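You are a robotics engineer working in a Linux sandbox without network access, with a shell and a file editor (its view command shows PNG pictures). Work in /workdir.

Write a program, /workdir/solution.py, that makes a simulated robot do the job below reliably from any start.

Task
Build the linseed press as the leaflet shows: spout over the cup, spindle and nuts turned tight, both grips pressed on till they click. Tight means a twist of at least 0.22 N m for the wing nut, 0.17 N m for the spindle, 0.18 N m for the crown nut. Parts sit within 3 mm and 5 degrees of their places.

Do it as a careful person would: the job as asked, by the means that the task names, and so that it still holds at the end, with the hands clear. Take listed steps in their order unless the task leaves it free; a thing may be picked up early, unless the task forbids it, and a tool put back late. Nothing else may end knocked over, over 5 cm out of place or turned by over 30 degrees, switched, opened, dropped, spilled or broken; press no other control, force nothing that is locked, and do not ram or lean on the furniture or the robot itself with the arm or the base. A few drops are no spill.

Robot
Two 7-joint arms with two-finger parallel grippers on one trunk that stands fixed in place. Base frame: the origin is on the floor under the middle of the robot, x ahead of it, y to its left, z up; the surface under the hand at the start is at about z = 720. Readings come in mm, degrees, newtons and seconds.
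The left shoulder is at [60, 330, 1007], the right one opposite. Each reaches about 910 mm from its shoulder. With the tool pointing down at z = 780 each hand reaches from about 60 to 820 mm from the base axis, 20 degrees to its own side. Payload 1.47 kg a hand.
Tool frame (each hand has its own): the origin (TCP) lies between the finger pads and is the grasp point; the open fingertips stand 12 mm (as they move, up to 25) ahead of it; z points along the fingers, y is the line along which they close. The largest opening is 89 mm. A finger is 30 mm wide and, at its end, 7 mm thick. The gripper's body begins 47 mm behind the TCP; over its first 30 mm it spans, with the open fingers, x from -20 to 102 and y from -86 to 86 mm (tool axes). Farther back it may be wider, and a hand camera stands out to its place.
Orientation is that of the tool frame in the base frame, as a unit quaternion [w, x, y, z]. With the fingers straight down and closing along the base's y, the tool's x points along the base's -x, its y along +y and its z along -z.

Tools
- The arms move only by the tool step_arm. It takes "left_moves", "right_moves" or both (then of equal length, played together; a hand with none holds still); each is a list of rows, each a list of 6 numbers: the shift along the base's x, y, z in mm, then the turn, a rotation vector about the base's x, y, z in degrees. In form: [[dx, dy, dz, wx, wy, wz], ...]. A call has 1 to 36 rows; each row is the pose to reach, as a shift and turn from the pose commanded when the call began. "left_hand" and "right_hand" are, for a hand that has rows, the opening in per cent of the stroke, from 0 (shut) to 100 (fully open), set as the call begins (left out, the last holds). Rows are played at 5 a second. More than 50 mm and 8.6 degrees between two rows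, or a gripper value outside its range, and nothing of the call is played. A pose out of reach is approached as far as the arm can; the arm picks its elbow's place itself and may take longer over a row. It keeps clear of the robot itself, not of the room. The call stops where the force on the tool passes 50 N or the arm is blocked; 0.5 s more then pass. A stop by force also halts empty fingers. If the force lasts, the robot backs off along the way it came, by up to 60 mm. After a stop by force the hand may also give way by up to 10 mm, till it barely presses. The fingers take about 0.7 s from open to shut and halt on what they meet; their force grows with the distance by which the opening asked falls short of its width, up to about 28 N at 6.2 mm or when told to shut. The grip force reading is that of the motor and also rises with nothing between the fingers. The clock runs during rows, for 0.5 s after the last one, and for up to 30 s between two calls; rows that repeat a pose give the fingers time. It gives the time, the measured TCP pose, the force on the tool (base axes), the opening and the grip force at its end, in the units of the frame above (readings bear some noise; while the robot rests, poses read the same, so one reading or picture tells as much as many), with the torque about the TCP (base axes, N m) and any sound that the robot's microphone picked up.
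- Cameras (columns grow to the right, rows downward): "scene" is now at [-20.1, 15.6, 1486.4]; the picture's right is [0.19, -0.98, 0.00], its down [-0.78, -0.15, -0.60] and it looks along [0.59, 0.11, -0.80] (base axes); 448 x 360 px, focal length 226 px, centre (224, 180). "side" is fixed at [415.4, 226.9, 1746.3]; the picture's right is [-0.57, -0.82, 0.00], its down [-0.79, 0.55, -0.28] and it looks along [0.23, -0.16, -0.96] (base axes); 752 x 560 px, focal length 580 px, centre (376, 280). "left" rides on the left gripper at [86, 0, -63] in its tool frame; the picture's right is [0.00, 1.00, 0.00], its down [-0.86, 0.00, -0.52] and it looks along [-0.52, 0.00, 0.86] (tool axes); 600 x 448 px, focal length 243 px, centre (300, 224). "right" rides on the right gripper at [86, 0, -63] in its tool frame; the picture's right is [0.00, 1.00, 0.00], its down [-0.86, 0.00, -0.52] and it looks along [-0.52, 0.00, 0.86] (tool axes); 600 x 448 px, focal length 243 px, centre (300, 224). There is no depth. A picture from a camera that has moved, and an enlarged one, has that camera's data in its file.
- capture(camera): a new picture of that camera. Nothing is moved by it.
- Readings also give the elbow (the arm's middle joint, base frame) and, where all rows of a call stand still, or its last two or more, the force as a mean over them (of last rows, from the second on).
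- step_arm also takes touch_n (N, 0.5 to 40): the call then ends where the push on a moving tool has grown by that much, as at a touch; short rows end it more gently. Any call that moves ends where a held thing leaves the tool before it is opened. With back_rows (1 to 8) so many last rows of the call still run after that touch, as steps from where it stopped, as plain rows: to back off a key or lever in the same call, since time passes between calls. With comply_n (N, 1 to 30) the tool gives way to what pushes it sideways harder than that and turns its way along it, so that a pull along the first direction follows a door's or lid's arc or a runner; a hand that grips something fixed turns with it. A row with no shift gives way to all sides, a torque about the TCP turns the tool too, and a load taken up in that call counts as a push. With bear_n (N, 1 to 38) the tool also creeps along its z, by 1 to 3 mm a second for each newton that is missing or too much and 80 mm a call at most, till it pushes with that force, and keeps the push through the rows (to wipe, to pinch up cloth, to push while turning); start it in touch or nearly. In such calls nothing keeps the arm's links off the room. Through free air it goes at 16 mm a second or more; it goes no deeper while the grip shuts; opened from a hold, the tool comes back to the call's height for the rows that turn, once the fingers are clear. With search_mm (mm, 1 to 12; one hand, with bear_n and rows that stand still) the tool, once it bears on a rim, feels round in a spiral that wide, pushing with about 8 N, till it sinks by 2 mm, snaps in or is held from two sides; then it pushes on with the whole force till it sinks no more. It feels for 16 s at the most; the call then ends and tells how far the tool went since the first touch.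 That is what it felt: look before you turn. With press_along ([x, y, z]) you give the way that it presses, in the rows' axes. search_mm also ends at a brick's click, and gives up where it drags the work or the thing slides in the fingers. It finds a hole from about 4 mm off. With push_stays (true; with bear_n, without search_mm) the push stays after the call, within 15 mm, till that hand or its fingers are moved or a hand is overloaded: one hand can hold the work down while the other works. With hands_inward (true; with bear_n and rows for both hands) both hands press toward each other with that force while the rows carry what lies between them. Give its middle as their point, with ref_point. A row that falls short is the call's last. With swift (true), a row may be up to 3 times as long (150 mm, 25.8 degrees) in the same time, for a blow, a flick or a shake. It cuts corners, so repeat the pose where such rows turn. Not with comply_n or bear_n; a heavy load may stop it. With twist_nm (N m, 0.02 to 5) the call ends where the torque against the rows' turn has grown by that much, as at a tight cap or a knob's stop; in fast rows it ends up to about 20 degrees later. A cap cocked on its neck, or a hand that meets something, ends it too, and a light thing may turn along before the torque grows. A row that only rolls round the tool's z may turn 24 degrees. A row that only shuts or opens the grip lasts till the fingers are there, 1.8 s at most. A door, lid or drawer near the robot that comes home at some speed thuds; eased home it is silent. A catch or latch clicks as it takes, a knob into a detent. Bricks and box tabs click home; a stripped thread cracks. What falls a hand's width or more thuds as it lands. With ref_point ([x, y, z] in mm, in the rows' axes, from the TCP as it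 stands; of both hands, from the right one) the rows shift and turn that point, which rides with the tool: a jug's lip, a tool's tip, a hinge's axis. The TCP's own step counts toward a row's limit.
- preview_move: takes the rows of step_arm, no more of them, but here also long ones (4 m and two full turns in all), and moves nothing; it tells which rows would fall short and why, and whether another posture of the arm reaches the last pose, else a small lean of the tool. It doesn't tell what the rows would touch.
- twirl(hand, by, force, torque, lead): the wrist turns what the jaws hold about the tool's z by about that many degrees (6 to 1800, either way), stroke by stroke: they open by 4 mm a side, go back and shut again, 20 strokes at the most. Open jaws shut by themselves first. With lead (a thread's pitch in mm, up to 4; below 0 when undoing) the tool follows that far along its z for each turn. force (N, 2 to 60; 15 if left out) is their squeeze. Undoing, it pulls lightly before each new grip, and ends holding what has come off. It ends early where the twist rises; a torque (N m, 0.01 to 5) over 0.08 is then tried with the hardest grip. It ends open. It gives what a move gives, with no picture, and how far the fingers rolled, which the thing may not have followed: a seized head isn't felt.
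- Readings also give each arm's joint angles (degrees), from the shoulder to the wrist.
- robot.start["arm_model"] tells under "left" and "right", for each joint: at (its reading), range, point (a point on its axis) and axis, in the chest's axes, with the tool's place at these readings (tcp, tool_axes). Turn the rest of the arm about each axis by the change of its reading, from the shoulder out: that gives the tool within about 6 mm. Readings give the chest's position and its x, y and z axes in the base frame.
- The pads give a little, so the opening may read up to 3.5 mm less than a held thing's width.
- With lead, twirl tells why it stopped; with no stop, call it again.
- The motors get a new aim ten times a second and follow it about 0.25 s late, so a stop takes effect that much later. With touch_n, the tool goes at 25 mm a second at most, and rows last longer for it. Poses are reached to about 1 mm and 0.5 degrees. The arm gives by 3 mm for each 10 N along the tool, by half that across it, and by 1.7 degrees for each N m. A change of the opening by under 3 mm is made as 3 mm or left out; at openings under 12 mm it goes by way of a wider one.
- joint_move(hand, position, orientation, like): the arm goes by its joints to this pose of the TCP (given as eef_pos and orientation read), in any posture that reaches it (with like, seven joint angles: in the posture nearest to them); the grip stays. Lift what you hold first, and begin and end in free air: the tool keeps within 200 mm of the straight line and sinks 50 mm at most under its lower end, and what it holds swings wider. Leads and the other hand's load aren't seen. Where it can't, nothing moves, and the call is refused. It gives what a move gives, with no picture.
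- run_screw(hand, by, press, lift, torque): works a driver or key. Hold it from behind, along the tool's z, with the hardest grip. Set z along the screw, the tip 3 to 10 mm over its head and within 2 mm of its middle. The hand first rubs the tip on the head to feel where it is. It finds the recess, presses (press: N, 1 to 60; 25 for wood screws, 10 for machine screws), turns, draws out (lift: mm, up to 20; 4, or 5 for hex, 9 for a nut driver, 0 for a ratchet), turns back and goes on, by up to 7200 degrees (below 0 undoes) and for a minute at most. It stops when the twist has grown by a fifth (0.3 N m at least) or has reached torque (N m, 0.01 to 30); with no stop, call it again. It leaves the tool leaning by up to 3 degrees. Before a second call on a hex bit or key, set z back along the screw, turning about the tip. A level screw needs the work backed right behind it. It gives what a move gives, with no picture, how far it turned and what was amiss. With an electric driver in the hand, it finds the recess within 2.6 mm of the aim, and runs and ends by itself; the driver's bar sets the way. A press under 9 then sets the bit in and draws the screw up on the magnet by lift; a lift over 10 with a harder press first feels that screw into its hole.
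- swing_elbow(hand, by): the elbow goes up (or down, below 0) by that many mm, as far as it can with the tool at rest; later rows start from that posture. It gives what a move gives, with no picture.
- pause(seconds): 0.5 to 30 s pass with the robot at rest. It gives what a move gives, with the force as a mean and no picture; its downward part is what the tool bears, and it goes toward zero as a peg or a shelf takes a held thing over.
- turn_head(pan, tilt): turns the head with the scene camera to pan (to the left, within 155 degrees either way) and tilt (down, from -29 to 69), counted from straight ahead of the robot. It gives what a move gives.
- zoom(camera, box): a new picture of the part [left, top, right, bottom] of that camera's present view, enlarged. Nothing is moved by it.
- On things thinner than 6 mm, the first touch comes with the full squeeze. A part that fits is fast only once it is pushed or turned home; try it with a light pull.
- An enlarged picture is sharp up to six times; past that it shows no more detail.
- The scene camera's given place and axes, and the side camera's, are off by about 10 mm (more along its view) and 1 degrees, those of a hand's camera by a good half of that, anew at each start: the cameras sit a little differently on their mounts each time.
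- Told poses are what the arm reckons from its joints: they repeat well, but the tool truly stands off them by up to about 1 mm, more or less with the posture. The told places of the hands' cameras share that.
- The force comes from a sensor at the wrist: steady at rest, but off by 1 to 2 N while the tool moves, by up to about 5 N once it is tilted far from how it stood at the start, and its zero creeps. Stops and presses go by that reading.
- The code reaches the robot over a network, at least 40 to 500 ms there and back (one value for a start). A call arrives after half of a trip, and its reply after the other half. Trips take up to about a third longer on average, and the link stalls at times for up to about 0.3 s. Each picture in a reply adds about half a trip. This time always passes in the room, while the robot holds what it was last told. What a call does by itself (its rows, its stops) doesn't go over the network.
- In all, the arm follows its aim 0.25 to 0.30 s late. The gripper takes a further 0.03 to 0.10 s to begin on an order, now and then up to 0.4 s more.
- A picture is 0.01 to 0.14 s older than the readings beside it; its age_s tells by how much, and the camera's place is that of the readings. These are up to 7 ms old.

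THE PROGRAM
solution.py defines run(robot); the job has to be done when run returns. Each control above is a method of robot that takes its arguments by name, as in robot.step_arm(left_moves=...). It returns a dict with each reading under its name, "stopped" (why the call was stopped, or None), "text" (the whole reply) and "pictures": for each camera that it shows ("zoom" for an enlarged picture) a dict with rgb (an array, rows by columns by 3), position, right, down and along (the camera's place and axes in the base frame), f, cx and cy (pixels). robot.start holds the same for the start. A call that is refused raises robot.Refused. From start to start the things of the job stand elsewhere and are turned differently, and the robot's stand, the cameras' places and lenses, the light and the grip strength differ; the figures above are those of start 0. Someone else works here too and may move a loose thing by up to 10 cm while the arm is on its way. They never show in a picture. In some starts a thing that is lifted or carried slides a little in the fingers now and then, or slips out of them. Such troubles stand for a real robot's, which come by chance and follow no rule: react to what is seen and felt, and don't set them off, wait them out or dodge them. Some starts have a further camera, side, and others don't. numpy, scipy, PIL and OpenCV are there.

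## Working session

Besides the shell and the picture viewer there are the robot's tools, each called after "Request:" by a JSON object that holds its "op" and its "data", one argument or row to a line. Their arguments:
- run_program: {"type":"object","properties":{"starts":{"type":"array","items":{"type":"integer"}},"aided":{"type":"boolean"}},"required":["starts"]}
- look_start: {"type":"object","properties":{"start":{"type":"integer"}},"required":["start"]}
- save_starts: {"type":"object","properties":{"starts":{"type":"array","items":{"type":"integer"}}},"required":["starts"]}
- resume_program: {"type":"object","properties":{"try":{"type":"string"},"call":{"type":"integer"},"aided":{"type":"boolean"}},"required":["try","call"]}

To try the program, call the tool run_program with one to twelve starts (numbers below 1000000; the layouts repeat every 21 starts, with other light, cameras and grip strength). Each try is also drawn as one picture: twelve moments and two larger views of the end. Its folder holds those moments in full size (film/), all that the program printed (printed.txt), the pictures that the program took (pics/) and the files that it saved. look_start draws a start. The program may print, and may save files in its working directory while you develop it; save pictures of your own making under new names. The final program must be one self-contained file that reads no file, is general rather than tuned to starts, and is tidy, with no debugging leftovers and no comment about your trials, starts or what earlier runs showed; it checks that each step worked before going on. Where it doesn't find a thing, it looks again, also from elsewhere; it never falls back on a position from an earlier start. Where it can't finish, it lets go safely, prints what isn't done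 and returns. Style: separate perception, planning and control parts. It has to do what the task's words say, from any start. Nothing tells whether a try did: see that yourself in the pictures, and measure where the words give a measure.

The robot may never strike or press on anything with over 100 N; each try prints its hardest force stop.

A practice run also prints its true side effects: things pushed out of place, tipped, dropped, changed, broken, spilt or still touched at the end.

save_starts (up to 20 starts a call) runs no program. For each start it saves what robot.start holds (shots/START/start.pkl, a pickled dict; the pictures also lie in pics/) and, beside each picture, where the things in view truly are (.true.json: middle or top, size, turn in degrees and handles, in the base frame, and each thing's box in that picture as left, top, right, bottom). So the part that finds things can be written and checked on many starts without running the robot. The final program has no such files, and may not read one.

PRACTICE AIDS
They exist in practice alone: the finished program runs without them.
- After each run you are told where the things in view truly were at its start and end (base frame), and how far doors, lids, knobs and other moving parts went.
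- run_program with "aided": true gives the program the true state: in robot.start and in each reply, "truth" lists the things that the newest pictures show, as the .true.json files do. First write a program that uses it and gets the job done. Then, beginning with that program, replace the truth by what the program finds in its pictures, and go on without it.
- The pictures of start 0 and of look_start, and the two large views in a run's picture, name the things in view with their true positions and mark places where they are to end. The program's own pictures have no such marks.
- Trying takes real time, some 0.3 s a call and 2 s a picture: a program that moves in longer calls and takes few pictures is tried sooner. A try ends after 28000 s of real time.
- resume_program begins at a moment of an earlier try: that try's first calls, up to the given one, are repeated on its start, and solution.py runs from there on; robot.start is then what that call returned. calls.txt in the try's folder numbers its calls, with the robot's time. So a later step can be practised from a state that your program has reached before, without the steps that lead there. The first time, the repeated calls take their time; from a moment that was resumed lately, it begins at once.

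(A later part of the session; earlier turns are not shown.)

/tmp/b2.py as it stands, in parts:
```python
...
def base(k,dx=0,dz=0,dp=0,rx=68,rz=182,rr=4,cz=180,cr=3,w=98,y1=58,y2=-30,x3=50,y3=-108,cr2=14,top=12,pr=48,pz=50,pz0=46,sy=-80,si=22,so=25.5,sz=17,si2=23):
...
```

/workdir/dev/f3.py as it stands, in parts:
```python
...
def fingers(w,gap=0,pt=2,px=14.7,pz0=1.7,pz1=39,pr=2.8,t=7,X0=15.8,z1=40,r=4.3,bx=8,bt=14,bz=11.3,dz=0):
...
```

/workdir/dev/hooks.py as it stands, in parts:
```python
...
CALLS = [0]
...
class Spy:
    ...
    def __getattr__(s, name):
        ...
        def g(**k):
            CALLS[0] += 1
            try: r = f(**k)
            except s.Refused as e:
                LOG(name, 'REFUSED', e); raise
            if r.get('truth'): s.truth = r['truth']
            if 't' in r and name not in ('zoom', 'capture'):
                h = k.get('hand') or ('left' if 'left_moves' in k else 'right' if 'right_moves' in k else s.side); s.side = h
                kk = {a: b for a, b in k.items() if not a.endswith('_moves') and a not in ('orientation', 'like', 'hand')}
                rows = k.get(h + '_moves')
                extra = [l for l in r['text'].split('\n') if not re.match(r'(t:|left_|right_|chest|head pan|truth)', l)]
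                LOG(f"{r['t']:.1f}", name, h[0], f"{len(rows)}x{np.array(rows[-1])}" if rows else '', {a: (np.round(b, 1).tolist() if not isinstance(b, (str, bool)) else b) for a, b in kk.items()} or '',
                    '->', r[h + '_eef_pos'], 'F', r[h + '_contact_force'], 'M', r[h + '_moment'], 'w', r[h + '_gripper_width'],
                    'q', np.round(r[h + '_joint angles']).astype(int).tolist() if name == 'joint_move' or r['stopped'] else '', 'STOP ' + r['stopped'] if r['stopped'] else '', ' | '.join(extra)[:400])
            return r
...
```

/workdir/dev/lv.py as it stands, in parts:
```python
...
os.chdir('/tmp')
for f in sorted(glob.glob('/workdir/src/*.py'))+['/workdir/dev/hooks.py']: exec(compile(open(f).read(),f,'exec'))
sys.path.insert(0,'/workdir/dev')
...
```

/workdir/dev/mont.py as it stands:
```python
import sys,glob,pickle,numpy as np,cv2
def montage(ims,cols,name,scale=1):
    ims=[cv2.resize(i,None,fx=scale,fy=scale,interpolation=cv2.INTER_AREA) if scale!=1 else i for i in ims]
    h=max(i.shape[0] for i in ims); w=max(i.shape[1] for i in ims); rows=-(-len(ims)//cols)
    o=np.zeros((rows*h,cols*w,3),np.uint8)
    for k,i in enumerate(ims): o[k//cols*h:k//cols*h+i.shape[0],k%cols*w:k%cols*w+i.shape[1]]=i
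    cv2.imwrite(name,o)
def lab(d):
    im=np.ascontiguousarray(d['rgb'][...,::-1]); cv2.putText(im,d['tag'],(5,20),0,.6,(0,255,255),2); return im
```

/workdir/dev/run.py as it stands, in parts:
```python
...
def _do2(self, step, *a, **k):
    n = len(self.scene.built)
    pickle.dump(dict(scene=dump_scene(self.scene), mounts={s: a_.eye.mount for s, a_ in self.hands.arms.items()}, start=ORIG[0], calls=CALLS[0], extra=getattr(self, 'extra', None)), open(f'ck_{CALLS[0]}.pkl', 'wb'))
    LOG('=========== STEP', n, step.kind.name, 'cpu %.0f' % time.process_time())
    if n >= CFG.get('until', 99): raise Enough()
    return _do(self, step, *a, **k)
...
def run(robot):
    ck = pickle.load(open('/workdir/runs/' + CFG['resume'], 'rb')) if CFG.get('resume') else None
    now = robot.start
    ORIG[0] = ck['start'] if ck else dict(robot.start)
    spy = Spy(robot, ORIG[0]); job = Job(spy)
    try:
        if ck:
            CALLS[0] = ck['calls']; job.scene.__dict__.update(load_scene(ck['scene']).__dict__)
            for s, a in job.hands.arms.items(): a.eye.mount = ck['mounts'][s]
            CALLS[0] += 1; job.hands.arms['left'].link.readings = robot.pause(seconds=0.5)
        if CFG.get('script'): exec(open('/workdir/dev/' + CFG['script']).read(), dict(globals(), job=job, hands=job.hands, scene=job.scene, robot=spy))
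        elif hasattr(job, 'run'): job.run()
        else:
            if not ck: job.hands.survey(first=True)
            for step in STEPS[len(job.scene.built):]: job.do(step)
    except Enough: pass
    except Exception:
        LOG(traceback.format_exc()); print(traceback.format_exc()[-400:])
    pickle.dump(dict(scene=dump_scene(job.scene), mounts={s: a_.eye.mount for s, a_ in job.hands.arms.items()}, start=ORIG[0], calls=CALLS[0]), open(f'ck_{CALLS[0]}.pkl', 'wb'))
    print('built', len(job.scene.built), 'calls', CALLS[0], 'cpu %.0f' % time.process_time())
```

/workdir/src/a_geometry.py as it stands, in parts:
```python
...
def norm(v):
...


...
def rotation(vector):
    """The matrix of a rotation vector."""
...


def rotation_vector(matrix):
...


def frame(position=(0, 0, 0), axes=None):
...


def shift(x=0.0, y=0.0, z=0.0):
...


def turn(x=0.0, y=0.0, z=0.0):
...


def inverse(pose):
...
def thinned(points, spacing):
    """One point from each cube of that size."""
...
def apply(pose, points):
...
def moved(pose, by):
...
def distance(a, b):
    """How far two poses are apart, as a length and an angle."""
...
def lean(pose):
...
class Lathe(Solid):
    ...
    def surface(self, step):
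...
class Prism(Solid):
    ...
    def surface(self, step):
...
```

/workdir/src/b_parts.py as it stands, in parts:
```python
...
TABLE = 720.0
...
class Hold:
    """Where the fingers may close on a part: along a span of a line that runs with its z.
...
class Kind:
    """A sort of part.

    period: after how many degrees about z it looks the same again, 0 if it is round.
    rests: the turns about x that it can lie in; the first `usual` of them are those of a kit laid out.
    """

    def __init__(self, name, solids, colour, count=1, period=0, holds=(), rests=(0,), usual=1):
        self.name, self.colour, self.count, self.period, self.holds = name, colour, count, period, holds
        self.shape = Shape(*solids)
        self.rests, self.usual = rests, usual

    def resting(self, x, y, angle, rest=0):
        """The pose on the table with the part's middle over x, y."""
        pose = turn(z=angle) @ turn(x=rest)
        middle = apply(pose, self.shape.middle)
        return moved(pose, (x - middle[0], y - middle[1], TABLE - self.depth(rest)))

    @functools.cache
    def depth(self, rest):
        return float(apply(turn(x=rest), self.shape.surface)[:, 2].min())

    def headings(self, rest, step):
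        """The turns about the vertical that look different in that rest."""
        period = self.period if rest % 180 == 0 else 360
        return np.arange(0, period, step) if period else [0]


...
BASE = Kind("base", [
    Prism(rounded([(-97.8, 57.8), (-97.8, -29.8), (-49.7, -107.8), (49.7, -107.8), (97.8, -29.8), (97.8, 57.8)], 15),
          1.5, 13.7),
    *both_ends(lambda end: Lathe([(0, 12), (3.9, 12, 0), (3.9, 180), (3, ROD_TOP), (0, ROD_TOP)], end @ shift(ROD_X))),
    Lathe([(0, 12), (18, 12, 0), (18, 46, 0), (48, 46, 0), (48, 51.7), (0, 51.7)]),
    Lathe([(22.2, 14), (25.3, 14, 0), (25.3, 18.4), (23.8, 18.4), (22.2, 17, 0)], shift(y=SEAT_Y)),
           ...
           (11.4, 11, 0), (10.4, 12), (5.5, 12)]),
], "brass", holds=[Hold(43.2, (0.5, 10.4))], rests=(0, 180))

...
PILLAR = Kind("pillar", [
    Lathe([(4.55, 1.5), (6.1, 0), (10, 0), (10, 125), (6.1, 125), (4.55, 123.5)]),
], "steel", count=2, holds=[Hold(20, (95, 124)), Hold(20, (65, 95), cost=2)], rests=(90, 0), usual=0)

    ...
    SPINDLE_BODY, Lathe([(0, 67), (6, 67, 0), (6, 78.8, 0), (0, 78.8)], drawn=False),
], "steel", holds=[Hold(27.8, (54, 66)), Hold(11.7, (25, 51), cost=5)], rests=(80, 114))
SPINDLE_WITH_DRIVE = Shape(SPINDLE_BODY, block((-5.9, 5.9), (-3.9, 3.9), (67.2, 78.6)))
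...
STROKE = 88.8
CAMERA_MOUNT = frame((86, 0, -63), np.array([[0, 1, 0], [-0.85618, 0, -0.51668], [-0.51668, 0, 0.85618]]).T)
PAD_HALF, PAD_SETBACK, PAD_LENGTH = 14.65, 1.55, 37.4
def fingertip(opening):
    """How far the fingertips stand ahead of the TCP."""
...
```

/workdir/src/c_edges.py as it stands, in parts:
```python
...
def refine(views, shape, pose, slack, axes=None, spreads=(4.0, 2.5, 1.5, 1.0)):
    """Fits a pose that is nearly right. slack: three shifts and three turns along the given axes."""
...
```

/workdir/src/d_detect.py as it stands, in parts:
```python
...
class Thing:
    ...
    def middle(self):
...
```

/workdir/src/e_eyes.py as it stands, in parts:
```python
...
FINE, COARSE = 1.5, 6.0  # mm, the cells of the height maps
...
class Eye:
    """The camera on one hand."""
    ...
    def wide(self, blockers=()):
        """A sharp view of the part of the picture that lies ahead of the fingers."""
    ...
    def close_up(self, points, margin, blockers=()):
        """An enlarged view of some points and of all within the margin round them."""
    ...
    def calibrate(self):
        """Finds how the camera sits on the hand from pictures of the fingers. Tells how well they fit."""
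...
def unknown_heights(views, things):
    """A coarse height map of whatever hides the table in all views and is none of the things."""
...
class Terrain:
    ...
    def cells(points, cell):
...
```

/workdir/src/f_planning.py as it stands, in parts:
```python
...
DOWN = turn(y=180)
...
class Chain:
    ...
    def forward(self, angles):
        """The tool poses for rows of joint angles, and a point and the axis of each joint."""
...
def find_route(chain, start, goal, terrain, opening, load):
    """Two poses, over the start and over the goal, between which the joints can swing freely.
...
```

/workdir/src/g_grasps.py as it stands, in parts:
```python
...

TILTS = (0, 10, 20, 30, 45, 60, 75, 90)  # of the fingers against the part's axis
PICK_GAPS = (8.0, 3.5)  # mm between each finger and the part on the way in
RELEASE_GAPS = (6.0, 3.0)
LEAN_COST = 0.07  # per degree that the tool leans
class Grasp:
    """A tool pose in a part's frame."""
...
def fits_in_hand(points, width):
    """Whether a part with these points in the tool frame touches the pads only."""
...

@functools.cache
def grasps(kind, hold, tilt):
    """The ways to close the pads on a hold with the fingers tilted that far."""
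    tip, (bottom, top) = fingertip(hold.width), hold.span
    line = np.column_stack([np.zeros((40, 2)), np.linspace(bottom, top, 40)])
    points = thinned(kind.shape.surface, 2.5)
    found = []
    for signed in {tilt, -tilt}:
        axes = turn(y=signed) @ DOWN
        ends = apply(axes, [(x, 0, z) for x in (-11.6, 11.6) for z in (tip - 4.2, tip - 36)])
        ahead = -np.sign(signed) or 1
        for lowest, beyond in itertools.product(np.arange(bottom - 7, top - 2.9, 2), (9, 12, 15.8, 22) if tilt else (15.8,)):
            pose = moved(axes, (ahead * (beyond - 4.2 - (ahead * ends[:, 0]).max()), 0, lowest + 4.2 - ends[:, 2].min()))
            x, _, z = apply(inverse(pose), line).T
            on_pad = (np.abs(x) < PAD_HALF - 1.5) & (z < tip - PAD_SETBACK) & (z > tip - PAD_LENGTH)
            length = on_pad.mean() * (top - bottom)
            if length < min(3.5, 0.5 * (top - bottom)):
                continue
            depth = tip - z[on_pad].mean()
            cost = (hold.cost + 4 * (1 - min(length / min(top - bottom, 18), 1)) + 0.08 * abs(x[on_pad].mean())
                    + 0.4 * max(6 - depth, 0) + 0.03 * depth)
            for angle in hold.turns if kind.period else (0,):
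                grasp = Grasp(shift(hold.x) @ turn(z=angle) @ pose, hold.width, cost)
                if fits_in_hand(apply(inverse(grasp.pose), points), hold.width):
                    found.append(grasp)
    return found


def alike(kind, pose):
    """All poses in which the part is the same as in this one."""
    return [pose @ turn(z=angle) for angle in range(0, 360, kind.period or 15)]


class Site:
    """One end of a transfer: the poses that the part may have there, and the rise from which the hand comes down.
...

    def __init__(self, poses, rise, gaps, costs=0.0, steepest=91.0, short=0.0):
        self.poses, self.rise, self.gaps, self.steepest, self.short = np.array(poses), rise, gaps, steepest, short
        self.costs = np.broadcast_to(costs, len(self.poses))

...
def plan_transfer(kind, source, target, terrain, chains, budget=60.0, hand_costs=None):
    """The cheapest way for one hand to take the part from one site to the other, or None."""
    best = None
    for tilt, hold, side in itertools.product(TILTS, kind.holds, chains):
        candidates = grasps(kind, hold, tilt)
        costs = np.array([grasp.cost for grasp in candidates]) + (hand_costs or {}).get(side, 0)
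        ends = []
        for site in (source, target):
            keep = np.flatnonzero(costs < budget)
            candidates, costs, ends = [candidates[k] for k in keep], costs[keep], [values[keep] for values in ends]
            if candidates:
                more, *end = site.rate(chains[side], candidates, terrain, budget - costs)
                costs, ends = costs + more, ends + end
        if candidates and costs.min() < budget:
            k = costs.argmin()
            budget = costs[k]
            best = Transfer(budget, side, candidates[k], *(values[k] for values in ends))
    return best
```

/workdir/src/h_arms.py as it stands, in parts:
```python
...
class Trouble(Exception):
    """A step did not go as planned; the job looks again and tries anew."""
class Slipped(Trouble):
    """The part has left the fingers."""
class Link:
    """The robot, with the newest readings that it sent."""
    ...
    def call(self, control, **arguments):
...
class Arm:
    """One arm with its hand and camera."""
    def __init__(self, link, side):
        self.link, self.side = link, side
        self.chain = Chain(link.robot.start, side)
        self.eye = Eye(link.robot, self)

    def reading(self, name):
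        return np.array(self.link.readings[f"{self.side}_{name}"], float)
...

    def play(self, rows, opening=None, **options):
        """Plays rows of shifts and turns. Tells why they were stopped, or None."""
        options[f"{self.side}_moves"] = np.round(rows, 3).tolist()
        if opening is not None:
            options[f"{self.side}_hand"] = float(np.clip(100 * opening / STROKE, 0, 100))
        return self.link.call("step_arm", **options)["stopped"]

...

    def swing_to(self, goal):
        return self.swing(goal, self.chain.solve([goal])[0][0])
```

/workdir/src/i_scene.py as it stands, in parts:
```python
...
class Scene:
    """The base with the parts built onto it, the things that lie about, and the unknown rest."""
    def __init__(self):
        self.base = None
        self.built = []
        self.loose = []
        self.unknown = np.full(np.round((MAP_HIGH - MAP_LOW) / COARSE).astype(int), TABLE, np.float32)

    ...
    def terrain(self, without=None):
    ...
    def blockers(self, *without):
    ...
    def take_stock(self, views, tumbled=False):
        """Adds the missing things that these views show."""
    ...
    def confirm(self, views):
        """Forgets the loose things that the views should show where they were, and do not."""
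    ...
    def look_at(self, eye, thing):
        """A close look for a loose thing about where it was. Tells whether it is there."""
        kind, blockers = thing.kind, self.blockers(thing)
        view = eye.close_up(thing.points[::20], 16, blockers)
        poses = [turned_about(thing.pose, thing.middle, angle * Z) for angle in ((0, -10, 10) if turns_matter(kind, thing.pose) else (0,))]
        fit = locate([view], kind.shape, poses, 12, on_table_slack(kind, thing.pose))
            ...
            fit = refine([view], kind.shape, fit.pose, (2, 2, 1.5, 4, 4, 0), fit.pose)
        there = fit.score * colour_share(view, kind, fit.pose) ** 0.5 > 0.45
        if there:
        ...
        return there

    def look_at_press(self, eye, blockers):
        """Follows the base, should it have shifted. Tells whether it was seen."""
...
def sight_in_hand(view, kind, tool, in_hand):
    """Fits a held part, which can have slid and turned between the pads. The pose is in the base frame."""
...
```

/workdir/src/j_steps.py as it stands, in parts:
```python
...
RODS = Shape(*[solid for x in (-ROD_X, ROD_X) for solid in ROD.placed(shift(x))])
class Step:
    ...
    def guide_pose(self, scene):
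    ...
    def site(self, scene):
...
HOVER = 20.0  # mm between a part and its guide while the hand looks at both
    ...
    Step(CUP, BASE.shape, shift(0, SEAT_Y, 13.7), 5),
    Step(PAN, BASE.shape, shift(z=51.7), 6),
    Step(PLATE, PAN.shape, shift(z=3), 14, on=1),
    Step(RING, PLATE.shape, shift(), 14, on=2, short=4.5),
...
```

```bash
cd /workdir && cat > lg <<'E'
#!/bin/bash
# usage: lg RUNDIR [from call] [to call]
awk -v a=${2:-0} -v b=${3:-99999} '{n=$1; gsub(/[\[\]]/,"",n); if (n+0>=a && n+0<=b || $1 !~ /^\[/) print}' /workdir/runs/$1/log.txt | sed -E 's/\[ +/[/g; s/ +\]/]/g; s/  +/ /g; s/, / /g; s/step_arm/s/; s/joint_move/J/; s/ -?0\. -?0\. -?0\.\]/]/; s/ q *$//; s/ q \| *$//' | cut -c1-${W:-260}
E
chmod +x lg; ./lg 013_start0 46; wc -l solution.py src/*; cat > dev/pm.py <<'E'
import sys,glob,cv2,os
sys.path.insert(0,'/workdir/dev')
from mont import montage
r=sys.argv[1]; a=int(sys.argv[2]); b=int(sys.argv[3]); sc=float(sys.argv[4]) if len(sys.argv)>4 else .62
fs=[f for f in sorted(glob.glob(f'/workdir/runs/{r}/dbg/*.jpg')) if a<=int(os.path.basename(f)[:4])<=b and (len(sys.argv)<6 or any(k in f for k in sys.argv[5].split(',')))]
montage([cv2.imread(f) for f in fs],min(len(fs),int(1500/(600*sc))),'/tmp/m.png',sc)
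E
python3 dev/pm.py 013_start0 0 999
```

```text
[46] =========== STEP 0 cup cpu 16
[46] PLAN cup 0.2s ('left' 0.6 'lean' 0 0 'tcp' array([0.  0.  33.22]) 'from' array([485.24 421.52 720.]) 'to' array([547.63 34.75 733.06]) 58.0 54.0)
[47] 43.5 J r {'position': [337.7 -480.0 1083.5]} -> [337.6 -480.4 1083.8] F [0.2 -0.2 0.2] M [0.04 0.03 0.01] w 88.8 q [-36 -45 0 140 12 71 -38] 
[48] 45.4 J l {'position': [485.2 421.5 808.2]} -> [485.7 421.8 808.1] F [-0.6 0.5 0.4] M [-0.06 -0.08 0.0] w 88.8 q [-12 9 0 135 0 36 3] 
[49] FIT look_at locate cup 0.94 n=525 at [485.19 421.65 720.93] d [-0.05 0.13 0.94] w [0. 0. 0.]
[50] 46.8 s l 1x[-0.51 -0.15 -13.94 -0.2 -0.26 -0.06] {'left_hand': 65.3} -> [485.0 421.9 794.1] F [-0.6 -0.3 -0.2] M [0.05 -0.08 0.01] w 58.1 q left joints allow a turn about the tool's z of: [220.0 -180.0]
[51] 49.0 s l 8x[0.19 -0.25 -39.94 0.18 0.37 -0.06] {'touch_n': 5} -> [484.9 420.7 754.7] F [-0.3 -0.1 0.1] M [0.01 -0.05 0.0] w 58.1 q left joints allow a turn about the tool's z of: [220.0 -220.0]
[52] 50.7 s l 2x[0. 0. 0.] {'left_hand': 0.0} -> [485.0 420.8 755.0] F [-0.3 0.0 0.1] M [0.0 -0.05 0.0] w 42.2 q left joints allow a turn about the tool's z of: [220.0 -220.0]
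[53] 52.4 s l 6x[0. 0. 55.] -> [485.0 420.7 809.3] F [-0.3 -0.2 -0.7] M [0.02 -0.04 0.0] w 42.2 q left joints allow a turn about the tool's z of: [180.0 -180.0]
[54] 53.6 s l 3x[0. 0. 72.53] -> [485.0 420.9 882.0] F [-0.1 0.0 -0.6] M [0.0 -0.02 0.0] w 42.2 q left joints allow a turn about the tool's z of: [170.0 -170.0]
[55] 56.0 J l {'position': [547.1 34.9 881.8]} -> [547.8 36.5 881.9] F [-0.1 0.0 -0.3] M [-0.01 -0.02 0.0] w 42.2 q [31 24 0 100 0 56 16] 
[56] 58.1 s l 4x[-0.69 -1.63 -90.07 -0.15 0.13 0.15] -> [546.4 32.9 792.1] F [-0.3 0.2 -0.5] M [-0.04 -0.03 0.0] w 42.2 q left joints allow a turn about the tool's z of: [220.0 -190.0]
[57] FIT look_at_press refine base 0.88 n=691 at [627.82 36.29 720.96] d [1.2 1.48 1.6] w [0. 0. -0.34]
[58] FIT line_up sight_in_hand cup 0.88 n=633 at [546.59 32.9 758.24] d [-0.23 0.07 -0.09] w [0.03 0.12 0.]
[59] 59.6 s l 3x[2.1 3.71 -10.58 -0.11 -0.23 -0.] -> [548.7 37.5 780.1] F [-0.1 -0.2 -0.3] M [0.02 -0.02 0.0] w 42.2 q left joints allow a turn about the tool's z of: [220.0 -190.0]
[60] 60.4 s l 1x[-0.2 -0.89 -2.58 -0.11 -0.23 -0.] -> [548.1 35.9 778.6] F [-0.1 0.0 -0.3] M [-0.01 -0.02 0.0] w 42.2 q left joints allow a turn about the tool's z of: [220.0 -190.0]
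[61] 62.8 s l 8x[0.4 0.71 -11.58 0.42 0.28 -0.] {'touch_n': 5} -> [548.8 36.4 769.6] F [-0.1 -0.1 0.7] M [0.03 -0.01 0.0] w 42.2 q [30 34 1 104 -1 42 17] STOP stopped in row 8 (left hand): the force on the tool changed by as much as was asked; the commanded po
[62] 64.2 s l 2x[0. 0. 0.] {'left_hand': 60.8} -> [548.8 36.4 769.5] F [-0.1 -0.2 0.3] M [0.01 0.01 0.0] w 54.0 q left joints allow a turn about the tool's z of: [220.0 -190.0]
[63] 65.4 s l 3x[0. 0. 30.] -> [548.6 36.6 799.7] F [-0.2 0.0 0.3] M [0.01 -0.03 0.0] w 54.0 q left joints allow a turn about the tool's z of: [220.0 -190.0]
[64] FIT do refine cup 0.95 n=602 at [549.6 36.45 736.24] d [0.78 -0.12 1.58] w [0.07 0.01 -0.]
[64] =========== STEP 1 pan cpu 16
[64] PLAN pan 1.0s ('left' 6.8 'lean' 0 0 'tcp' array([0.  0.  21.55]) 'from' array([704.14 444.58 720.33]) 'to' array([627.82 36.29 772.66]) 88.8 88.8)
[65] 67.9 s l 2x[0. 0. 0.] {'left_hand': 100.0} -> [548.6 36.5 799.7] F [-0.2 0.0 0.1] M [0.01 -0.03 0.0] w 88.8 q left joints allow a turn about the tool's z of: [220.0 -190.0]
[66] 69.5 s l 5x[0. 0. 147.18] -> [548.3 37.0 946.5] F [0.0 -0.1 -0.4] M [0.01 0.01 0.0] w 88.8 q left joints allow a turn about the tool's z of: [200.0 -170.0]
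[67] 71.0 J l {'position': [704.1 444.6 946.9]} -> [704.6 445.6 947.6] F [-0.1 -0.4 0.3] M [0.04 -0.03 -0.01] w 88.8 q [-10 40 0 63 0 77 43] 
[68] 73.0 s l 7x[-0.46 -1.02 -150.72 0.2 -0.15 -0.18] -> [703.2 443.8 797.1] F [0.2 0.2 0.6] M [-0.04 0.03 0.0] w 88.8 q left joints allow a turn about the tool's z of: [240.0 -150.0]
[69] FIT look_at locate pan 0.84 n=786 at [705.26 443.72 722.66] d [1.11 -0.71 2.33] w [0. 0. 0.68]
[70] 74.2 s l 1x[2.06 -0.08 -12.89 -0. 0. 0.65] {'left_hand': 100.0} -> [705.6 443.9 783.4] F [-0.1 0.0 -0.1] M [0.0 0.0 0.01] w 88.8 q left joints allow a turn about the tool's z of: [240.0 -150.0]
[71] 76.5 s l 8x[-0.34 -0.18 -39.19 0.05 -0.1 0.14] {'touch_n': 5} -> [705.3 442.6 744.2] F [-0.1 -0.7 -0.2] M [0.07 0.01 0.01] w 88.8 q left joints allow a turn about the tool's z of: [240.0 -150.0]
[72] 78.2 s l 2x[0. 0. 0.] {'left_hand': 0.0} -> [705.4 443.4 744.1] F [-0.1 0.1 0.4] M [-0.04 0.02 0.0] w 82.5 q left joints allow a turn about the tool's z of: [240.0 -150.0]
[73] 79.9 s l 6x[0. 0. 55.] -> [704.9 443.3 798.8] F [0.0 -0.1 -2.7] M [0.0 0.02 0.0] w 82.5 q left joints allow a turn about the tool's z of: [240.0 -150.0]
[74] 81.7 s l 5x[0. 0. 150.] -> [705.1 442.7 948.4] F [-0.2 0.1 -2.7] M [-0.02 -0.01 0.01] w 82.5 q left joints allow a turn about the tool's z of: [230.0 -140.0]
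[75] 85.4 J l {'position': [628.4 36.9 948.8]} -> [628.1 36.6 949.1] F [-0.2 0.1 -2.8] M [-0.02 -0.04 0.01] w 82.5 q [27 36 1 70 0 74 -108] 
[76] 87.2 s l 6x[0.32 0.34 -128.9 -0.12 0.1 -0.1] -> [629.5 36.9 820.9] F [0.0 -0.3 -2.1] M [0.03 -0.01 -0.01] w 82.5 q left joints allow a turn about the tool's z of: [80.0 -310.0]
[77] FIT look_at_press refine base 0.84 n=522 at [628.56 36.33 721.54] d [0.74 0. 0.58] w [0. 0. 0.09]
[78] FIT line_up sight_in_hand pan 0.81 n=878 at [629.74 36.82 793.73] d [0.55 0.51 -5.96] w [1.29 -1.56 -0.01]
[79] 88.9 s l 2x[-0.36 -0.04 -6.5 -0.95 1.73 0.26] -> [628.2 37.5 813.0] F [0.3 -0.2 -2.4] M [0.03 0.04 0.01] w 82.5 q left joints allow a turn about the tool's z of: [80.0 -310.0]
[80] 89.8 s l 1x[0.94 -0.64 -2.6 -0.08 -0.4 -0.12] -> [629.7 36.7 810.3] F [0.4 -0.2 -2.7] M [0.03 0.05 -0.01] w 82.5 q left joints allow a turn about the tool's z of: [80.0 -310.0]
[81] 92.0 s l 8x[-0.56 0.16 -11.4 -0.19 0.18 0.02] {'touch_n': 5} -> [629.0 37.0 800.6] F [0.1 0.4 -1.0] M [-0.07 0.07 -0.02] w 82.5 q left joints allow a turn about the tool's z of: [90.0 -310.0]
[82] 93.1 s l 2x[0. 0. 0.] {'left_hand': 100.0} -> [629.0 37.1 799.7] F [0.2 -0.3 0.0] M [0.04 0.03 0.0] w 88.8 q left joints allow a turn about the tool's z of: [90.0 -310.0]
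[83] 94.3 s l 3x[0. 0. 30.] -> [628.7 36.8 829.7] F [0.1 -0.3 -0.1] M [0.03 0.03 -0.01] w 88.8 q left joints allow a turn about the tool's z of: [80.0 -310.0]
[84] FIT do refine pan 0.82 n=890 at [628.84 36.26 773.61] d [0.27 -0.08 0.36] w [0.06 -0.07 -0.02]
[84] =========== STEP 2 plate cpu 18
[84] PLAN plate 0.3s ('left' 5.3 'lean' 0 0 'tcp' array([0.  0.  26.59]) 'from' array([525.65 344.58 721.49]) 'to' array([628.56 36.33 776.24]) 59.2 49.2)
[85] 96.8 s l 3x[0. 0. 93.38] -> [628.8 37.0 922.2] F [0.1 -0.2 0.0] M [0.01 0.03 -0.01] w 88.8 q left joints allow a turn about the tool's z of: [70.0 -300.0]
[86] 100.4 J l {'position': [525.7 344.6 923.1]} -> [525.7 344.6 922.9] F [-0.1 0.0 0.0] M [-0.02 -0.01 0.0] w 88.8 q [4 2 -5 122 0 56 -2] 
[87] 101.9 s l 5x[-0.05 -0.02 -119.82 -0.12 0.12 -0.12] -> [525.4 343.8 802.7] F [0.1 0.0 -0.1] M [0.0 0.02 0.01] w 88.8 q left joints allow a turn about the tool's z of: [210.0 -220.0]
[88] FIT look_at locate plate 0.90 n=914 at [526.33 344.68 721.37] d [0.68 0.1 -0.13] w [0. 0. 0.]
[89] 103.4 s l 1x[0.93 0.88 -14.74 -0. -0.12 -0.12] {'left_hand': 66.7} -> [526.6 345.1 788.5] F [0.2 0.0 -0.3] M [-0.02 0.01 0.0] w 58.8 q left joints allow a turn about the tool's z of: [210.0 -220.0]
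[90] 105.8 s l 9x[-0.27 -0.42 -40.54 0. 0. 0.46] {'touch_n': 5} -> [526.3 344.7 747.9] F [0.1 -0.2 -0.3] M [0.01 0.02 0.0] w 58.8 q left joints allow a turn about the tool's z of: [220.0 -220.0]
[91] 107.1 s l 2x[0. 0. 0.] {'left_hand': 0.0} -> [526.2 344.7 747.8] F [-0.1 -0.2 -0.3] M [0.04 -0.01 -0.01] w 43.3 q left joints allow a turn about the tool's z of: [220.0 -220.0]
[92] 108.9 s l 6x[0. 0. 55.] -> [526.2 345.0 802.8] F [-0.2 -0.1 -1.7] M [0.0 -0.02 -0.01] w 43.3 q left joints allow a turn about the tool's z of: [210.0 -220.0]
[93] 110.5 s l 5x[0. 0. 150.] -> [526.5 345.3 953.2] F [0.1 0.1 -1.9] M [-0.02 0.01 0.0] w 43.3 q left joints allow a turn about the tool's z of: [170.0 -170.0]
[94] 112.2 J l {'position': [628.5 36.3 952.8]} -> [631.0 95.3 961.7] F [-0.7 -1.1 -0.3] M [0.07 -0.11 0.01] w 0.0 q [22 30 0 76 0 74 10] STOP stopped (left hand): the held thing left the tool; the commanded pose is now the measured one heard: thud | stopped (
[94] TROUBLE the part slipped out of the fingers
[94] Traceback (most recent call last):
 File "solution.py" line 1827 in run
 for step in STEPS[len(job.scene.built):]: job.do(step)
 ~~~~~~^^^^^^
 File "solution.py" line 1810 in _do2
 return _do(self step *a **k)
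 File "solution.py" line 1720 in do
 hands.travel(arm shift(z=step.entry + HOVER) @ plan.target @ inverse(hands.load.in_hand))
 ~~~~~~~~~~~~^^^^^^^^^^^^^^^^^^^^^^^^^^^^^^^^^^^^^^^^^^^^^^^^^^^^^^^^^^^^^^^^^^^^^^^^^^^^^^
 File "solution.py" line 1595 in travel
 self.watch(arm.swing(last angles))
 ~~~~~~~~~~^^^^^^^^^^^^^^^^^^^^^^^^^
 File "solution.py" line 1583 in watch
 raise Slipped("the part slipped out of the fingers")
<run_path>.Slipped: the part slipped out of the fingers

  1832 solution.py
   291 src/a_geometry.py
   172 src/b_parts.py
   241 src/c_edges.py
   171 src/d_detect.py
   127 src/e_eyes.py
   148 src/f_planning.py
   130 src/g_grasps.py
    88 src/h_arms.py
   117 src/i_scene.py
    47 src/j_steps.py
   170 src/k_hands.py
    25 src/l_job.py
  3559 total
```

View /tmp/m.png

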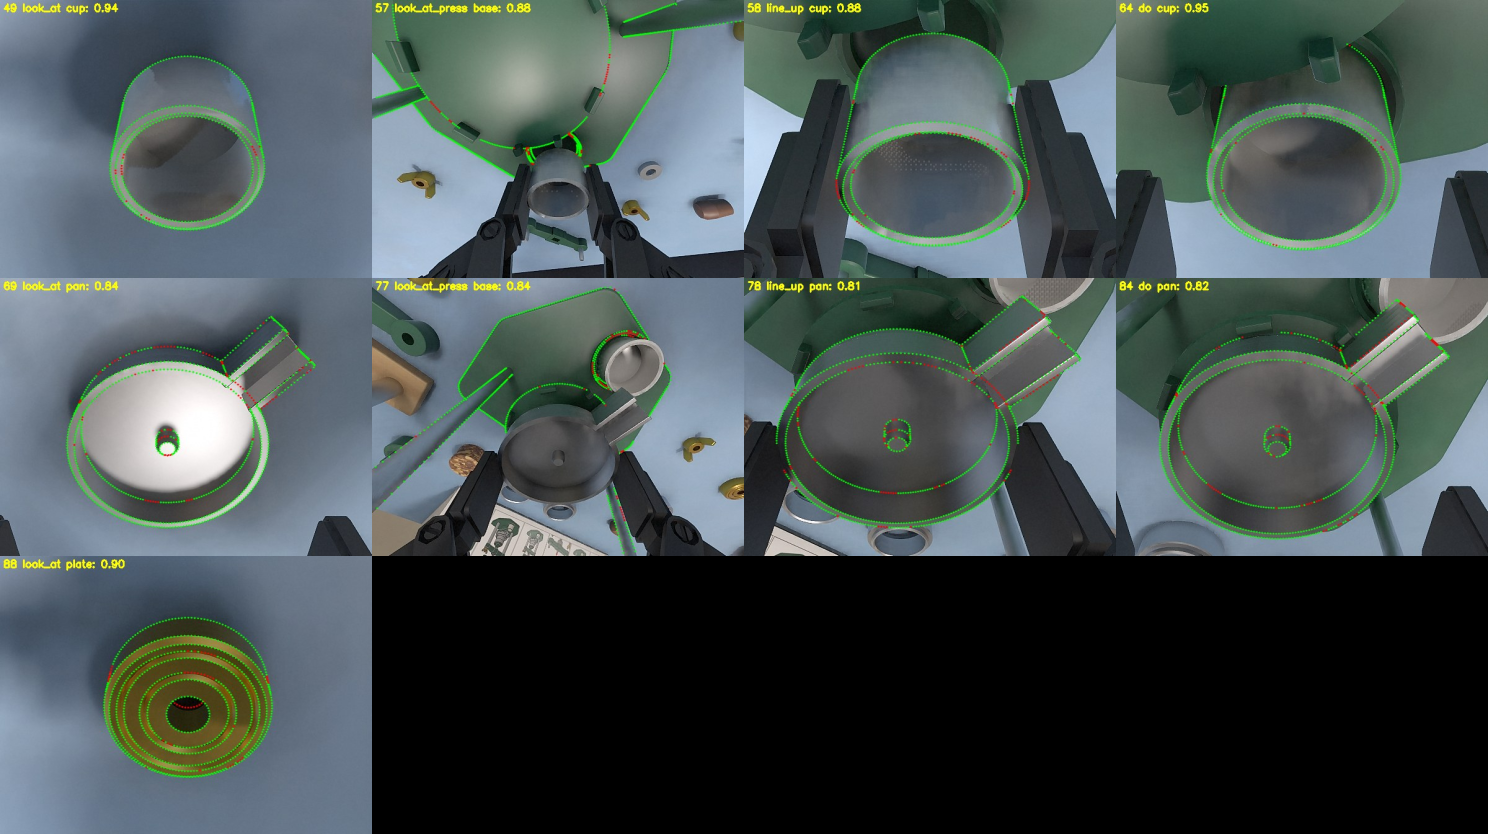

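```bash
cd /workdir && python3 - <<'E'
s=open('src/h_arms.py').read()
old=s[s.index("    def play(self"):s.index("    def swing_to(")]
new='''    def act(self, control, aim=None, **arguments):
        """Makes a call that moves this arm towards aim. Tells why it was stopped, or None."""
        stopped = self.link.call(control, **arguments)["stopped"]
        self.aim = self.pose if stopped or aim is None else aim
        return stopped

    def play(self, rows, opening=None, **options):
        """Plays rows of shifts and turns."""
        rows = np.round(rows, 3)
        options[f"{self.side}_moves"] = rows.tolist()
        if opening is not None:
            options[f"{self.side}_hand"] = float(np.clip(100 * opening / STROKE, 0, 100))
        aim = frame(self.aim[:3, 3] + rows[-1, :3], rotation(rows[-1, 3:]) @ self.aim[:3, :3])
        return self.act("step_arm", None if "bear_n" in options else aim, **options)

    def move(self, goal, stride=35.0, settle=0, **options):
        """Goes straight to a pose, by at most stride in each row, and rests there for `settle` rows."""
        while True:
            way = np.append(goal[:3, 3] - self.aim[:3, 3], rotation_vector(goal @ inverse(self.aim)))
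            count = int(max(norm(way[:3]) / stride, norm(way[3:]) / 7.5)) + 1
            shares = np.minimum(np.arange(1, count + settle + 1) / count, 1)
            stopped = self.play(np.outer(shares, way)[:36], **options)
            if stopped or count <= 36:
                return stopped

    def rise(self, height, stride=25.0, **options):
        return self.move(moved(self.aim, height * Z), stride, **options)

    def open_to(self, opening):
        return self.play(np.zeros((1, 6)), opening)

    def swing(self, goal, angles, splits=2):
        """Goes by the joints, in two halves where the whole way is refused."""
        quaternion = np.roll(Rotation.from_matrix(goal[:3, :3]).as_quat(), 1)
        try:
            return self.act("joint_move", goal, hand=self.side, position=goal[:3, 3].tolist(),
                            orientation=quaternion.tolist(), like=angles.tolist())
        except Trouble:
            if not splits:
                raise
        half = (self.reading("joint angles") + angles) / 2
        return (self.swing(self.chain.forward(half[None])[0][0], half, splits - 1)
                or self.swing(goal, angles, splits - 1))

'''
s=s.replace(old,new).replace("        self.eye = Eye(link.robot, self)\n","        self.eye = Eye(link.robot, self)\n        self.aim = self.pose\n")
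open('src/h_arms.py','w').write(s)

s=open('src/g_grasps.py').read()
old=s[s.index("@functools.cache\ndef grasps"):s.index("def alike")]
new='''@functools.cache
def grasps(kind, hold, tilt):
    """The ways to close the pads on a hold with the fingers tilted that far from pointing down its axis."""
    flip = turn(y=180 * (tilt > 90))
    tilt = min(tilt, 180 - tilt)
    tip, (bottom, top) = fingertip(hold.width), sorted(flip[2, 2] * np.array(hold.span))
    line = np.column_stack([np.zeros((40, 2)), np.linspace(bottom, top, 40)])
    points = thinned(kind.shape.surface, 2.5)
    found = []
    for signed in {tilt, -tilt}:
        axes = turn(y=signed) @ DOWN
        ends = apply(axes, [(x, 0, z) for x in (-11.6, 11.6) for z in (tip - 4.2, tip - 36)])
        ahead = -np.sign(signed) or 1
        for lowest, beyond in itertools.product(np.arange(bottom - 7, top - 2.9, 2), (9, 12, 15.8, 22) if tilt else (15.8,)):
            pose = moved(axes, (ahead * (beyond - 4.2 - (ahead * ends[:, 0]).max()), 0, lowest + 4.2 - ends[:, 2].min()))
            x, _, z = apply(inverse(pose), line).T
            on_pad = (np.abs(x) < PAD_HALF - 1.5) & (z < tip - PAD_SETBACK) & (z > tip - PAD_LENGTH)
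            length = on_pad.mean() * (top - bottom)
            if length < min(3.5, 0.5 * (top - bottom)):
                continue
            depth = tip - z[on_pad].min()
            cost = (hold.cost + 4 * (1 - min(length / min(top - bottom, 18), 1)) + 0.08 * abs(x[on_pad].mean())
                    + 0.5 * max(min(12, top - bottom + 3) - depth, 0) + 0.02 * depth)
            for angle in hold.turns if kind.period else (0,):
                grasp = Grasp(shift(hold.x) @ turn(z=angle) @ flip @ pose, hold.width, cost)
                if fits_in_hand(apply(inverse(grasp.pose), points), hold.width):
                    found.append(grasp)
    return found


'''
s=s.replace(old,new).replace("TILTS = (0, 10, 20, 30, 45, 60, 75, 90)","TILTS = (0, 10, 20, 30, 45, 60, 75, 90, 105, 120, 135, 150, 165, 180)")
s=s.replace("""    for tilt, hold, side in itertools.product(TILTS, kind.holds, chains):
        candidates""","""    leans = [np.unique(np.round([lean(pose) for pose in site.poses[::5]])) for site in (source, target)]

    def least_cost(tilt):
        off = [np.abs(tilt - angles).min() for angles in leans]
        return LEAN_COST * sum(off) if off[0] <= source.steepest and off[1] <= target.steepest else np.inf

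    for tilt, hold, side in itertools.product(sorted(TILTS, key=least_cost), kind.holds, chains):
        if least_cost(tilt) + hold.cost >= budget:
            continue
        candidates""")
s=s.replace("steepest=91.0","steepest=76.0")
s+='''

def staging_site(thing, terrain):
    """Bare spots in easy reach of both hands, and poses there that bring the part nearer to standing upright."""
    kind = thing.kind
    bare = cv2.distanceTransform((terrain.coarse < TABLE + 1).astype(np.uint8), cv2.DIST_L2, 5) * COARSE
    spots = np.mgrid[300:640:15, -300:301:15].reshape(2, -1).T.astype(float)
    room = bare[terrain.cells(spots, COARSE)] - kind.shape.radius
    costs = (0.08 * np.maximum(70 - room, 0) + 0.012 * np.linalg.norm((spots - (480, 0)) * (1, 0.7), axis=1)
             + 0.004 * np.linalg.norm(spots - thing.middle[:2], axis=1) + np.where(room < 12, np.inf, 0))
    rests = [(rest, 0.15 * abs(rest)) for rest in kind.staged if abs(rest) < lean(thing.pose) + 20 or len(kind.staged) == 1]
    poses, pose_costs = [], []
    for _ in range(4):
        best = costs.argmin()
        for rest, extra in rests:
            for angle in range(0, kind.period or 360, 30) if kind.period or rest else (0,):
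                variants = alike(kind, kind.resting(*spots[best], angle, rest))
                poses += variants
                pose_costs += [costs[best] + extra] * len(variants)
        costs[np.linalg.norm(spots - spots[best], axis=1) < 90] = np.inf
    return Site(poses, 30, RELEASE_GAPS, np.array(pose_costs))
'''
open('src/g_grasps.py','w').write(s)

s=open('src/b_parts.py').read()
s=s.replace("holds=(), rests=(0,), usual=1):","holds=(), rests=(0,), usual=1, staged=(0, 90)):").replace("self.rests, self.usual = rests, usual","self.rests, self.usual, self.staged = rests, usual, staged")
s=s.replace("""are those of a kit laid out.
""","""are those of a kit laid out.
    staged: those in which it may be set down between two grasps.
""")
s=s.replace("rests=(90, 0), usual=0)","rests=(90, 0), usual=0, staged=(90,))").replace("rests=(80, 114))","rests=(80, 114), staged=(80,))")
s=s.replace('holds=[Hold(43.2, (0.5, 10.4))], rests=(0, 180))','holds=[Hold(43.2, (0.5, 10.4))], rests=(0, 180, 90))')
open('src/b_parts.py','w').write(s)

s=open('dev/hooks.py').read()
s=s.replace("r'(t:|left_|right_|chest|head pan|truth)'","r'(t:|left_|right_|chest|head pan|truth|stopped|(left|right) joints allow)'")
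s=s.replace("'M', r[h + '_moment'], ","*(('M', r[h + '_moment']) if norm(r[h + '_moment']) > .15 else ()), ")
s=s.replace("'STOP ' + r['stopped'] if","'STOP ' + r['stopped'].replace('the commanded pose is now the measured one', '').replace('the force on the tool changed by as much as was asked', 'touch').replace('stopped ', '') if")
s=s.replace("'q', np.round","np.round")
open('dev/hooks.py','w').write(s)
s=open('dev/run.py').read()
s=s.replace("""            CALLS[0] += 1; job.hands.arms['left'].link.readings = robot.pause(seconds=0.5)
""","""            CALLS[0] += 1; job.hands.arms['left'].link.readings = robot.pause(seconds=0.5)
            for a in job.hands.arms.values(): a.aim = a.pose
            if 'aims' in ck:
                for s, a in job.hands.arms.items(): a.aim = ck['aims'][s]
""")
s=s.replace("start=ORIG[0], calls=CALLS[0], extra","aims={s: a_.aim for s, a_ in self.hands.arms.items()}, start=ORIG[0], calls=CALLS[0], extra")
s=s.replace("print(traceback.format_exc()[-400:])","print(traceback.format_exc()[-150:])")
open('dev/run.py','w').write(s)
E
cat > src/k_hands.py <<'E'


# =============================================================================
# Control: taking, carrying and setting down
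# =============================================================================

def station(x, y, z=TABLE + 450):
    """The tool pose from which the camera at that point looks down on the table, clear of the fingers."""
    axes = turn(z=180) @ DOWN @ turn(y=18)
    return frame(np.array([x, y, z]) - apply(axes, CAMERA_MOUNT[:3, 3]), axes)


class Load:
    """A part between the fingers of an arm."""

    def __init__(self, arm, thing, grasp, in_hand):
        self.arm, self.thing, self.grasp, self.in_hand = arm, thing, grasp, in_hand

    @property
    def pose(self):
        return self.arm.pose @ self.in_hand

    @property
    def blocker(self):
        return self.thing.kind.shape, self.pose

    def tool_for(self, pose):
        """The tool pose that gives the part this pose, with as little turning as its symmetry allows."""
        now = self.arm.aim @ self.in_hand
        if self.thing.kind.period:
            pose = min(alike(self.thing.kind, pose), key=lambda other: distance(other, now)[1])
        else:
            pose = frame(pose[:3, 3], rotation(swing(now[:3, 2], pose[:3, 2])) @ now[:3, :3])
        return pose @ inverse(self.in_hand)


class Hands:
    """Both arms at work on the scene."""

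    def __init__(self, robot):
        link = Link(robot)
        self.arms = {side: Arm(link, side) for side in ("left", "right")}
        self.chains = {side: arm.chain for side, arm in self.arms.items()}
        self.scene = Scene()
        self.load = None

    def watch(self, stopped):
        """Raises where a move that should have been free was stopped, or has lost its load."""
        if self.load and self.load.arm.width < self.load.grasp.width - 6:
            self.load = None
            raise Slipped("the part slipped out of the fingers")
        if stopped:
            raise Trouble(stopped)

    def travel(self, arm, goal):
        load = apply(self.load.in_hand, self.load.thing.kind.shape.surface[::5]) if self.load else np.zeros((0, 3))
        ends = find_route(arm.chain, arm.aim, goal, self.scene.terrain(), arm.width, load)
        if not ends:
            raise Trouble("no free way")
        (first, _), (last, angles) = ends
        if distance(arm.aim, first)[0] > 3:
            self.watch(arm.move(first))
        self.watch(arm.swing(last, angles))
        self.watch(arm.move(goal, 25, settle=2))

    def park(self, arm):
        rest = station(400, 480 * np.sign(arm.chain.shoulder[1]))
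        if distance(arm.aim, rest)[0] > 30:
            self.travel(arm, rest)

    def use(self, side):
        """The arm of that side, with the other one out of its way."""
        for arm in self.arms.values():
            if arm.side != side:
                self.park(arm)
        return self.arms[side]

    def survey(self, first=False):
        """Looks the whole table over, and brings the scene up to date."""
        sharp, whole = [], []
        for arm in self.arms.values():
            if first:
                arm.rise(max(TABLE + 360 - arm.pose[2, 3], 0))
            else:
                self.park(arm)
                arm.open_to(STROKE)
        for x in (750, 440):
            for arm in self.arms.values():
                self.watch(arm.swing_to(station(x, 240 * np.sign(arm.chain.shoulder[1]))))
                if first and x == 750:
                    arm.eye.calibrate()
                sharp.append(arm.eye.wide())
                whole.append(arm.eye.whole())
        self.scene.confirm(sharp)
        self.scene.take_stock(sharp, tumbled=not first)
        self.scene.unknown = unknown_heights(whole, self.scene.things)

    def pick_site(self, thing):
        return Site(alike(thing.kind, thing.pose), 75 if thing.kind is PILLAR else 55, PICK_GAPS)

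    def plan(self, thing, target, budget=60.0):
        return plan_transfer(thing.kind, self.pick_site(thing), target, self.scene.terrain(without=thing), self.chains, budget)

    def take(self, thing, plan):
        """Looks at the thing from over it, grips it as planned and lifts it."""
        arm, grasp, rise = self.use(plan.side), plan.grasp, self.pick_site(thing).rise
        if arm.width < STROKE - 3:
            arm.open_to(STROKE)
        self.travel(arm, shift(z=rise) @ plan.source @ grasp.pose)
        before = thing.pose
        if not self.scene.look_at(arm.eye, thing):
            self.scene.loose.remove(thing)
            raise Trouble(f"the {thing.kind.name} is not where it was")
        length, angle = distance(before, thing.pose)
        if length > 8 or angle > 10:
            raise Trouble(f"the {thing.kind.name} has moved")
        source = thing.pose @ inverse(before) @ plan.source
        goal = source @ grasp.pose
        self.watch(arm.move(shift(z=rise - 15) @ goal, opening=plan.pick_opening))
        if arm.move(goal, 5, settle=1, touch_n=5) and arm.pose[2, 3] > goal[2, 3] + 1.5:
            raise Trouble(f"the fingers met something beside the {thing.kind.name}")
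        arm.open_to(0)
        if not -4.5 < arm.width - grasp.width < 2:
            arm.open_to(plan.pick_opening)
            raise Trouble(f"the {thing.kind.name} is not properly between the fingers")
        self.scene.loose.remove(thing)
        in_hand = inverse(arm.pose) @ source
        self.load = Load(arm, thing, grasp, moved(in_hand, (inverse(grasp.pose) - in_hand)[1, 3] * Y))
        self.watch(arm.rise(rise, 10))

    def look_in_hand(self):
        load, arm = self.load, self.load.arm
        view = arm.eye.close_up(apply(load.pose, load.thing.kind.shape.surface[::20]), 8, self.scene.blockers())
        fit = sight_in_hand(view, load.thing.kind, arm.pose, load.in_hand)
        if fit.score > 0.4:
            load.in_hand = inverse(arm.pose) @ fit.pose

    def line_up(self, step):
        """Looks at the held part and its guide. Gives the pose that the part is to have."""
        load, scene, eye = self.load, self.scene, self.load.arm.eye
        self.look_in_hand()
        if not scene.look_at_press(eye, [load.blocker]):
            raise Trouble("the base is not where it was")
        carrier, guide = step.carrier(scene), step.guide_pose(scene)
        if step.guide is not BASE.shape:
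            view = eye.close_up(apply(guide, step.guide.surface[::20]), 5, scene.blockers(carrier) + [load.blocker])
            fit = refine([view], step.guide, guide, (1, 1, 0.3, 0, 0, 0.6 * (step.guide is RODS)))
            if fit.score > 0.4:
                guide = fit.pose
        return guide @ step.seat

    def lower(self, seat, entry, short=0.0):
        """Lowers the held part into its seat, feeling for the way in. Tells how far over the seat it ends."""
        arm = self.load.arm
        goal = self.load.tool_for(seat)
        floor = short or -2.5

        def height():
            return arm.pose[2, 3] - goal[2, 3]

        def sink_to(level, stride):
            stopped = arm.move(shift(z=level) @ goal, stride, touch_n=4)
            self.watch(None)
            return stopped

        self.watch(arm.move(shift(z=entry + 5) @ goal, 5, settle=2))
        stopped = sink_to(max(entry - 8, floor), 1.5)
        if not stopped and entry - 8 > floor + 12:
            stopped = sink_to(floor + 8, 5)
        if not stopped and entry - 8 > floor:
            stopped = sink_to(floor, 1.5)
        if stopped and height() > short + 2:
            arm.play(np.zeros((2, 6)), bear_n=8, search_mm=3, press_along=[0, 0, -1])
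        return height()

    def let_go(self, opening, rise):
        load, self.load = self.load, None
        load.thing.pose = load.pose
        load.arm.open_to(opening)
        self.watch(load.arm.rise(rise, 15, settle=1))
        return load.thing

    def set_down(self, pose, opening):
        """Sets the held part on the table."""
        load = self.load
        self.travel(load.arm, shift(z=25) @ pose @ inverse(load.in_hand))
        self.look_in_hand()
        goal = load.tool_for(pose)
        self.watch(load.arm.move(shift(z=12) @ goal, 10))
        load.arm.move(shift(z=-1.5) @ goal, 2, touch_n=4)
        self.watch(None)
        thing = self.let_go(opening, 45)
        thing.pose = pose
        self.scene.loose.append(thing)
E
cat > src/l_job.py <<'E'


# =============================================================================
# Control: the job
# =============================================================================

DIRECT_BUDGET = 20.0  # a transfer that costs more is better made in two


class Job:
    def __init__(self, robot):
        self.hands = Hands(robot)
        self.scene = self.hands.scene

    def fetch(self, step):
        """Gets a part for this step into a hand, with a grasp that suits its seat."""
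        hands, scene = self.hands, self.scene
        for _ in range(4):
            things = [thing for thing in scene.loose if thing.kind is step.kind]
            if not things:
                hands.survey()
                continue
            plan, thing, budget = None, None, DIRECT_BUDGET
            for other in things:
                option = hands.plan(other, step.site(scene), budget)
                if option:
                    plan, thing, budget = option, other, option.cost
            if plan:
                hands.take(thing, plan)
                return plan
            for thing in things:
                plan = hands.plan(thing, staging_site(thing, scene.terrain(without=thing)))
                if plan:
                    hands.take(thing, plan)
                    hands.set_down(plan.target, plan.release_opening)
                    break
            else:
                raise Trouble(f"no grasp for the {step.kind.name}")
        raise Trouble(f"the {step.kind.name} could not be fetched")

    def attempt(self, step):
        hands, scene = self.hands, self.scene
        plan = self.fetch(step)
        arm = hands.load.arm
        hands.travel(arm, shift(z=step.entry + HOVER) @ plan.target @ inverse(hands.load.in_hand))
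        seat = hands.line_up(step)
        hands.lower(seat, step.entry, step.short)
        thing = hands.let_go(plan.release_opening, 30)
        thing.pose = frame(seat[:3, 3], seat if step.kind.period else scene.base.pose)
        scene.built.append(thing)
        view = arm.eye.close_up(thing.points[::20], 8, scene.blockers(thing))
        refine([view], step.kind.shape, thing.pose, (2, 2, 2, 3, 3, 3 * bool(step.kind.period)))

    def do(self, step):
        for _ in range(4):
            try:
                return self.attempt(step)
            except Trouble:
                if self.hands.load:
                    raise
        raise Trouble("gave up")
E
python3 - <<'E'
s=open('/workdir/src/i_scene.py').read()
s=s.replace("""        there = fit.score""","""        rest = TABLE - apply(fit.pose, kind.shape.surface)[:, 2].min()
        if abs(rest) < 4:
            fit.pose = moved(fit.pose, rest * Z)
        there = fit.score""")
open('/workdir/src/i_scene.py','w').write(s)
s=open('/workdir/src/j_steps.py').read()
s=s.replace("shift(z=3), 14, on=1)","shift(z=3), 14, on=1, short=3)").replace("shift(z=51.7), 6)","shift(z=51.7), 6, short=2)")
open('/workdir/src/j_steps.py','w').write(s)
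E
./mk '{}'
```

```text
(no output)
```

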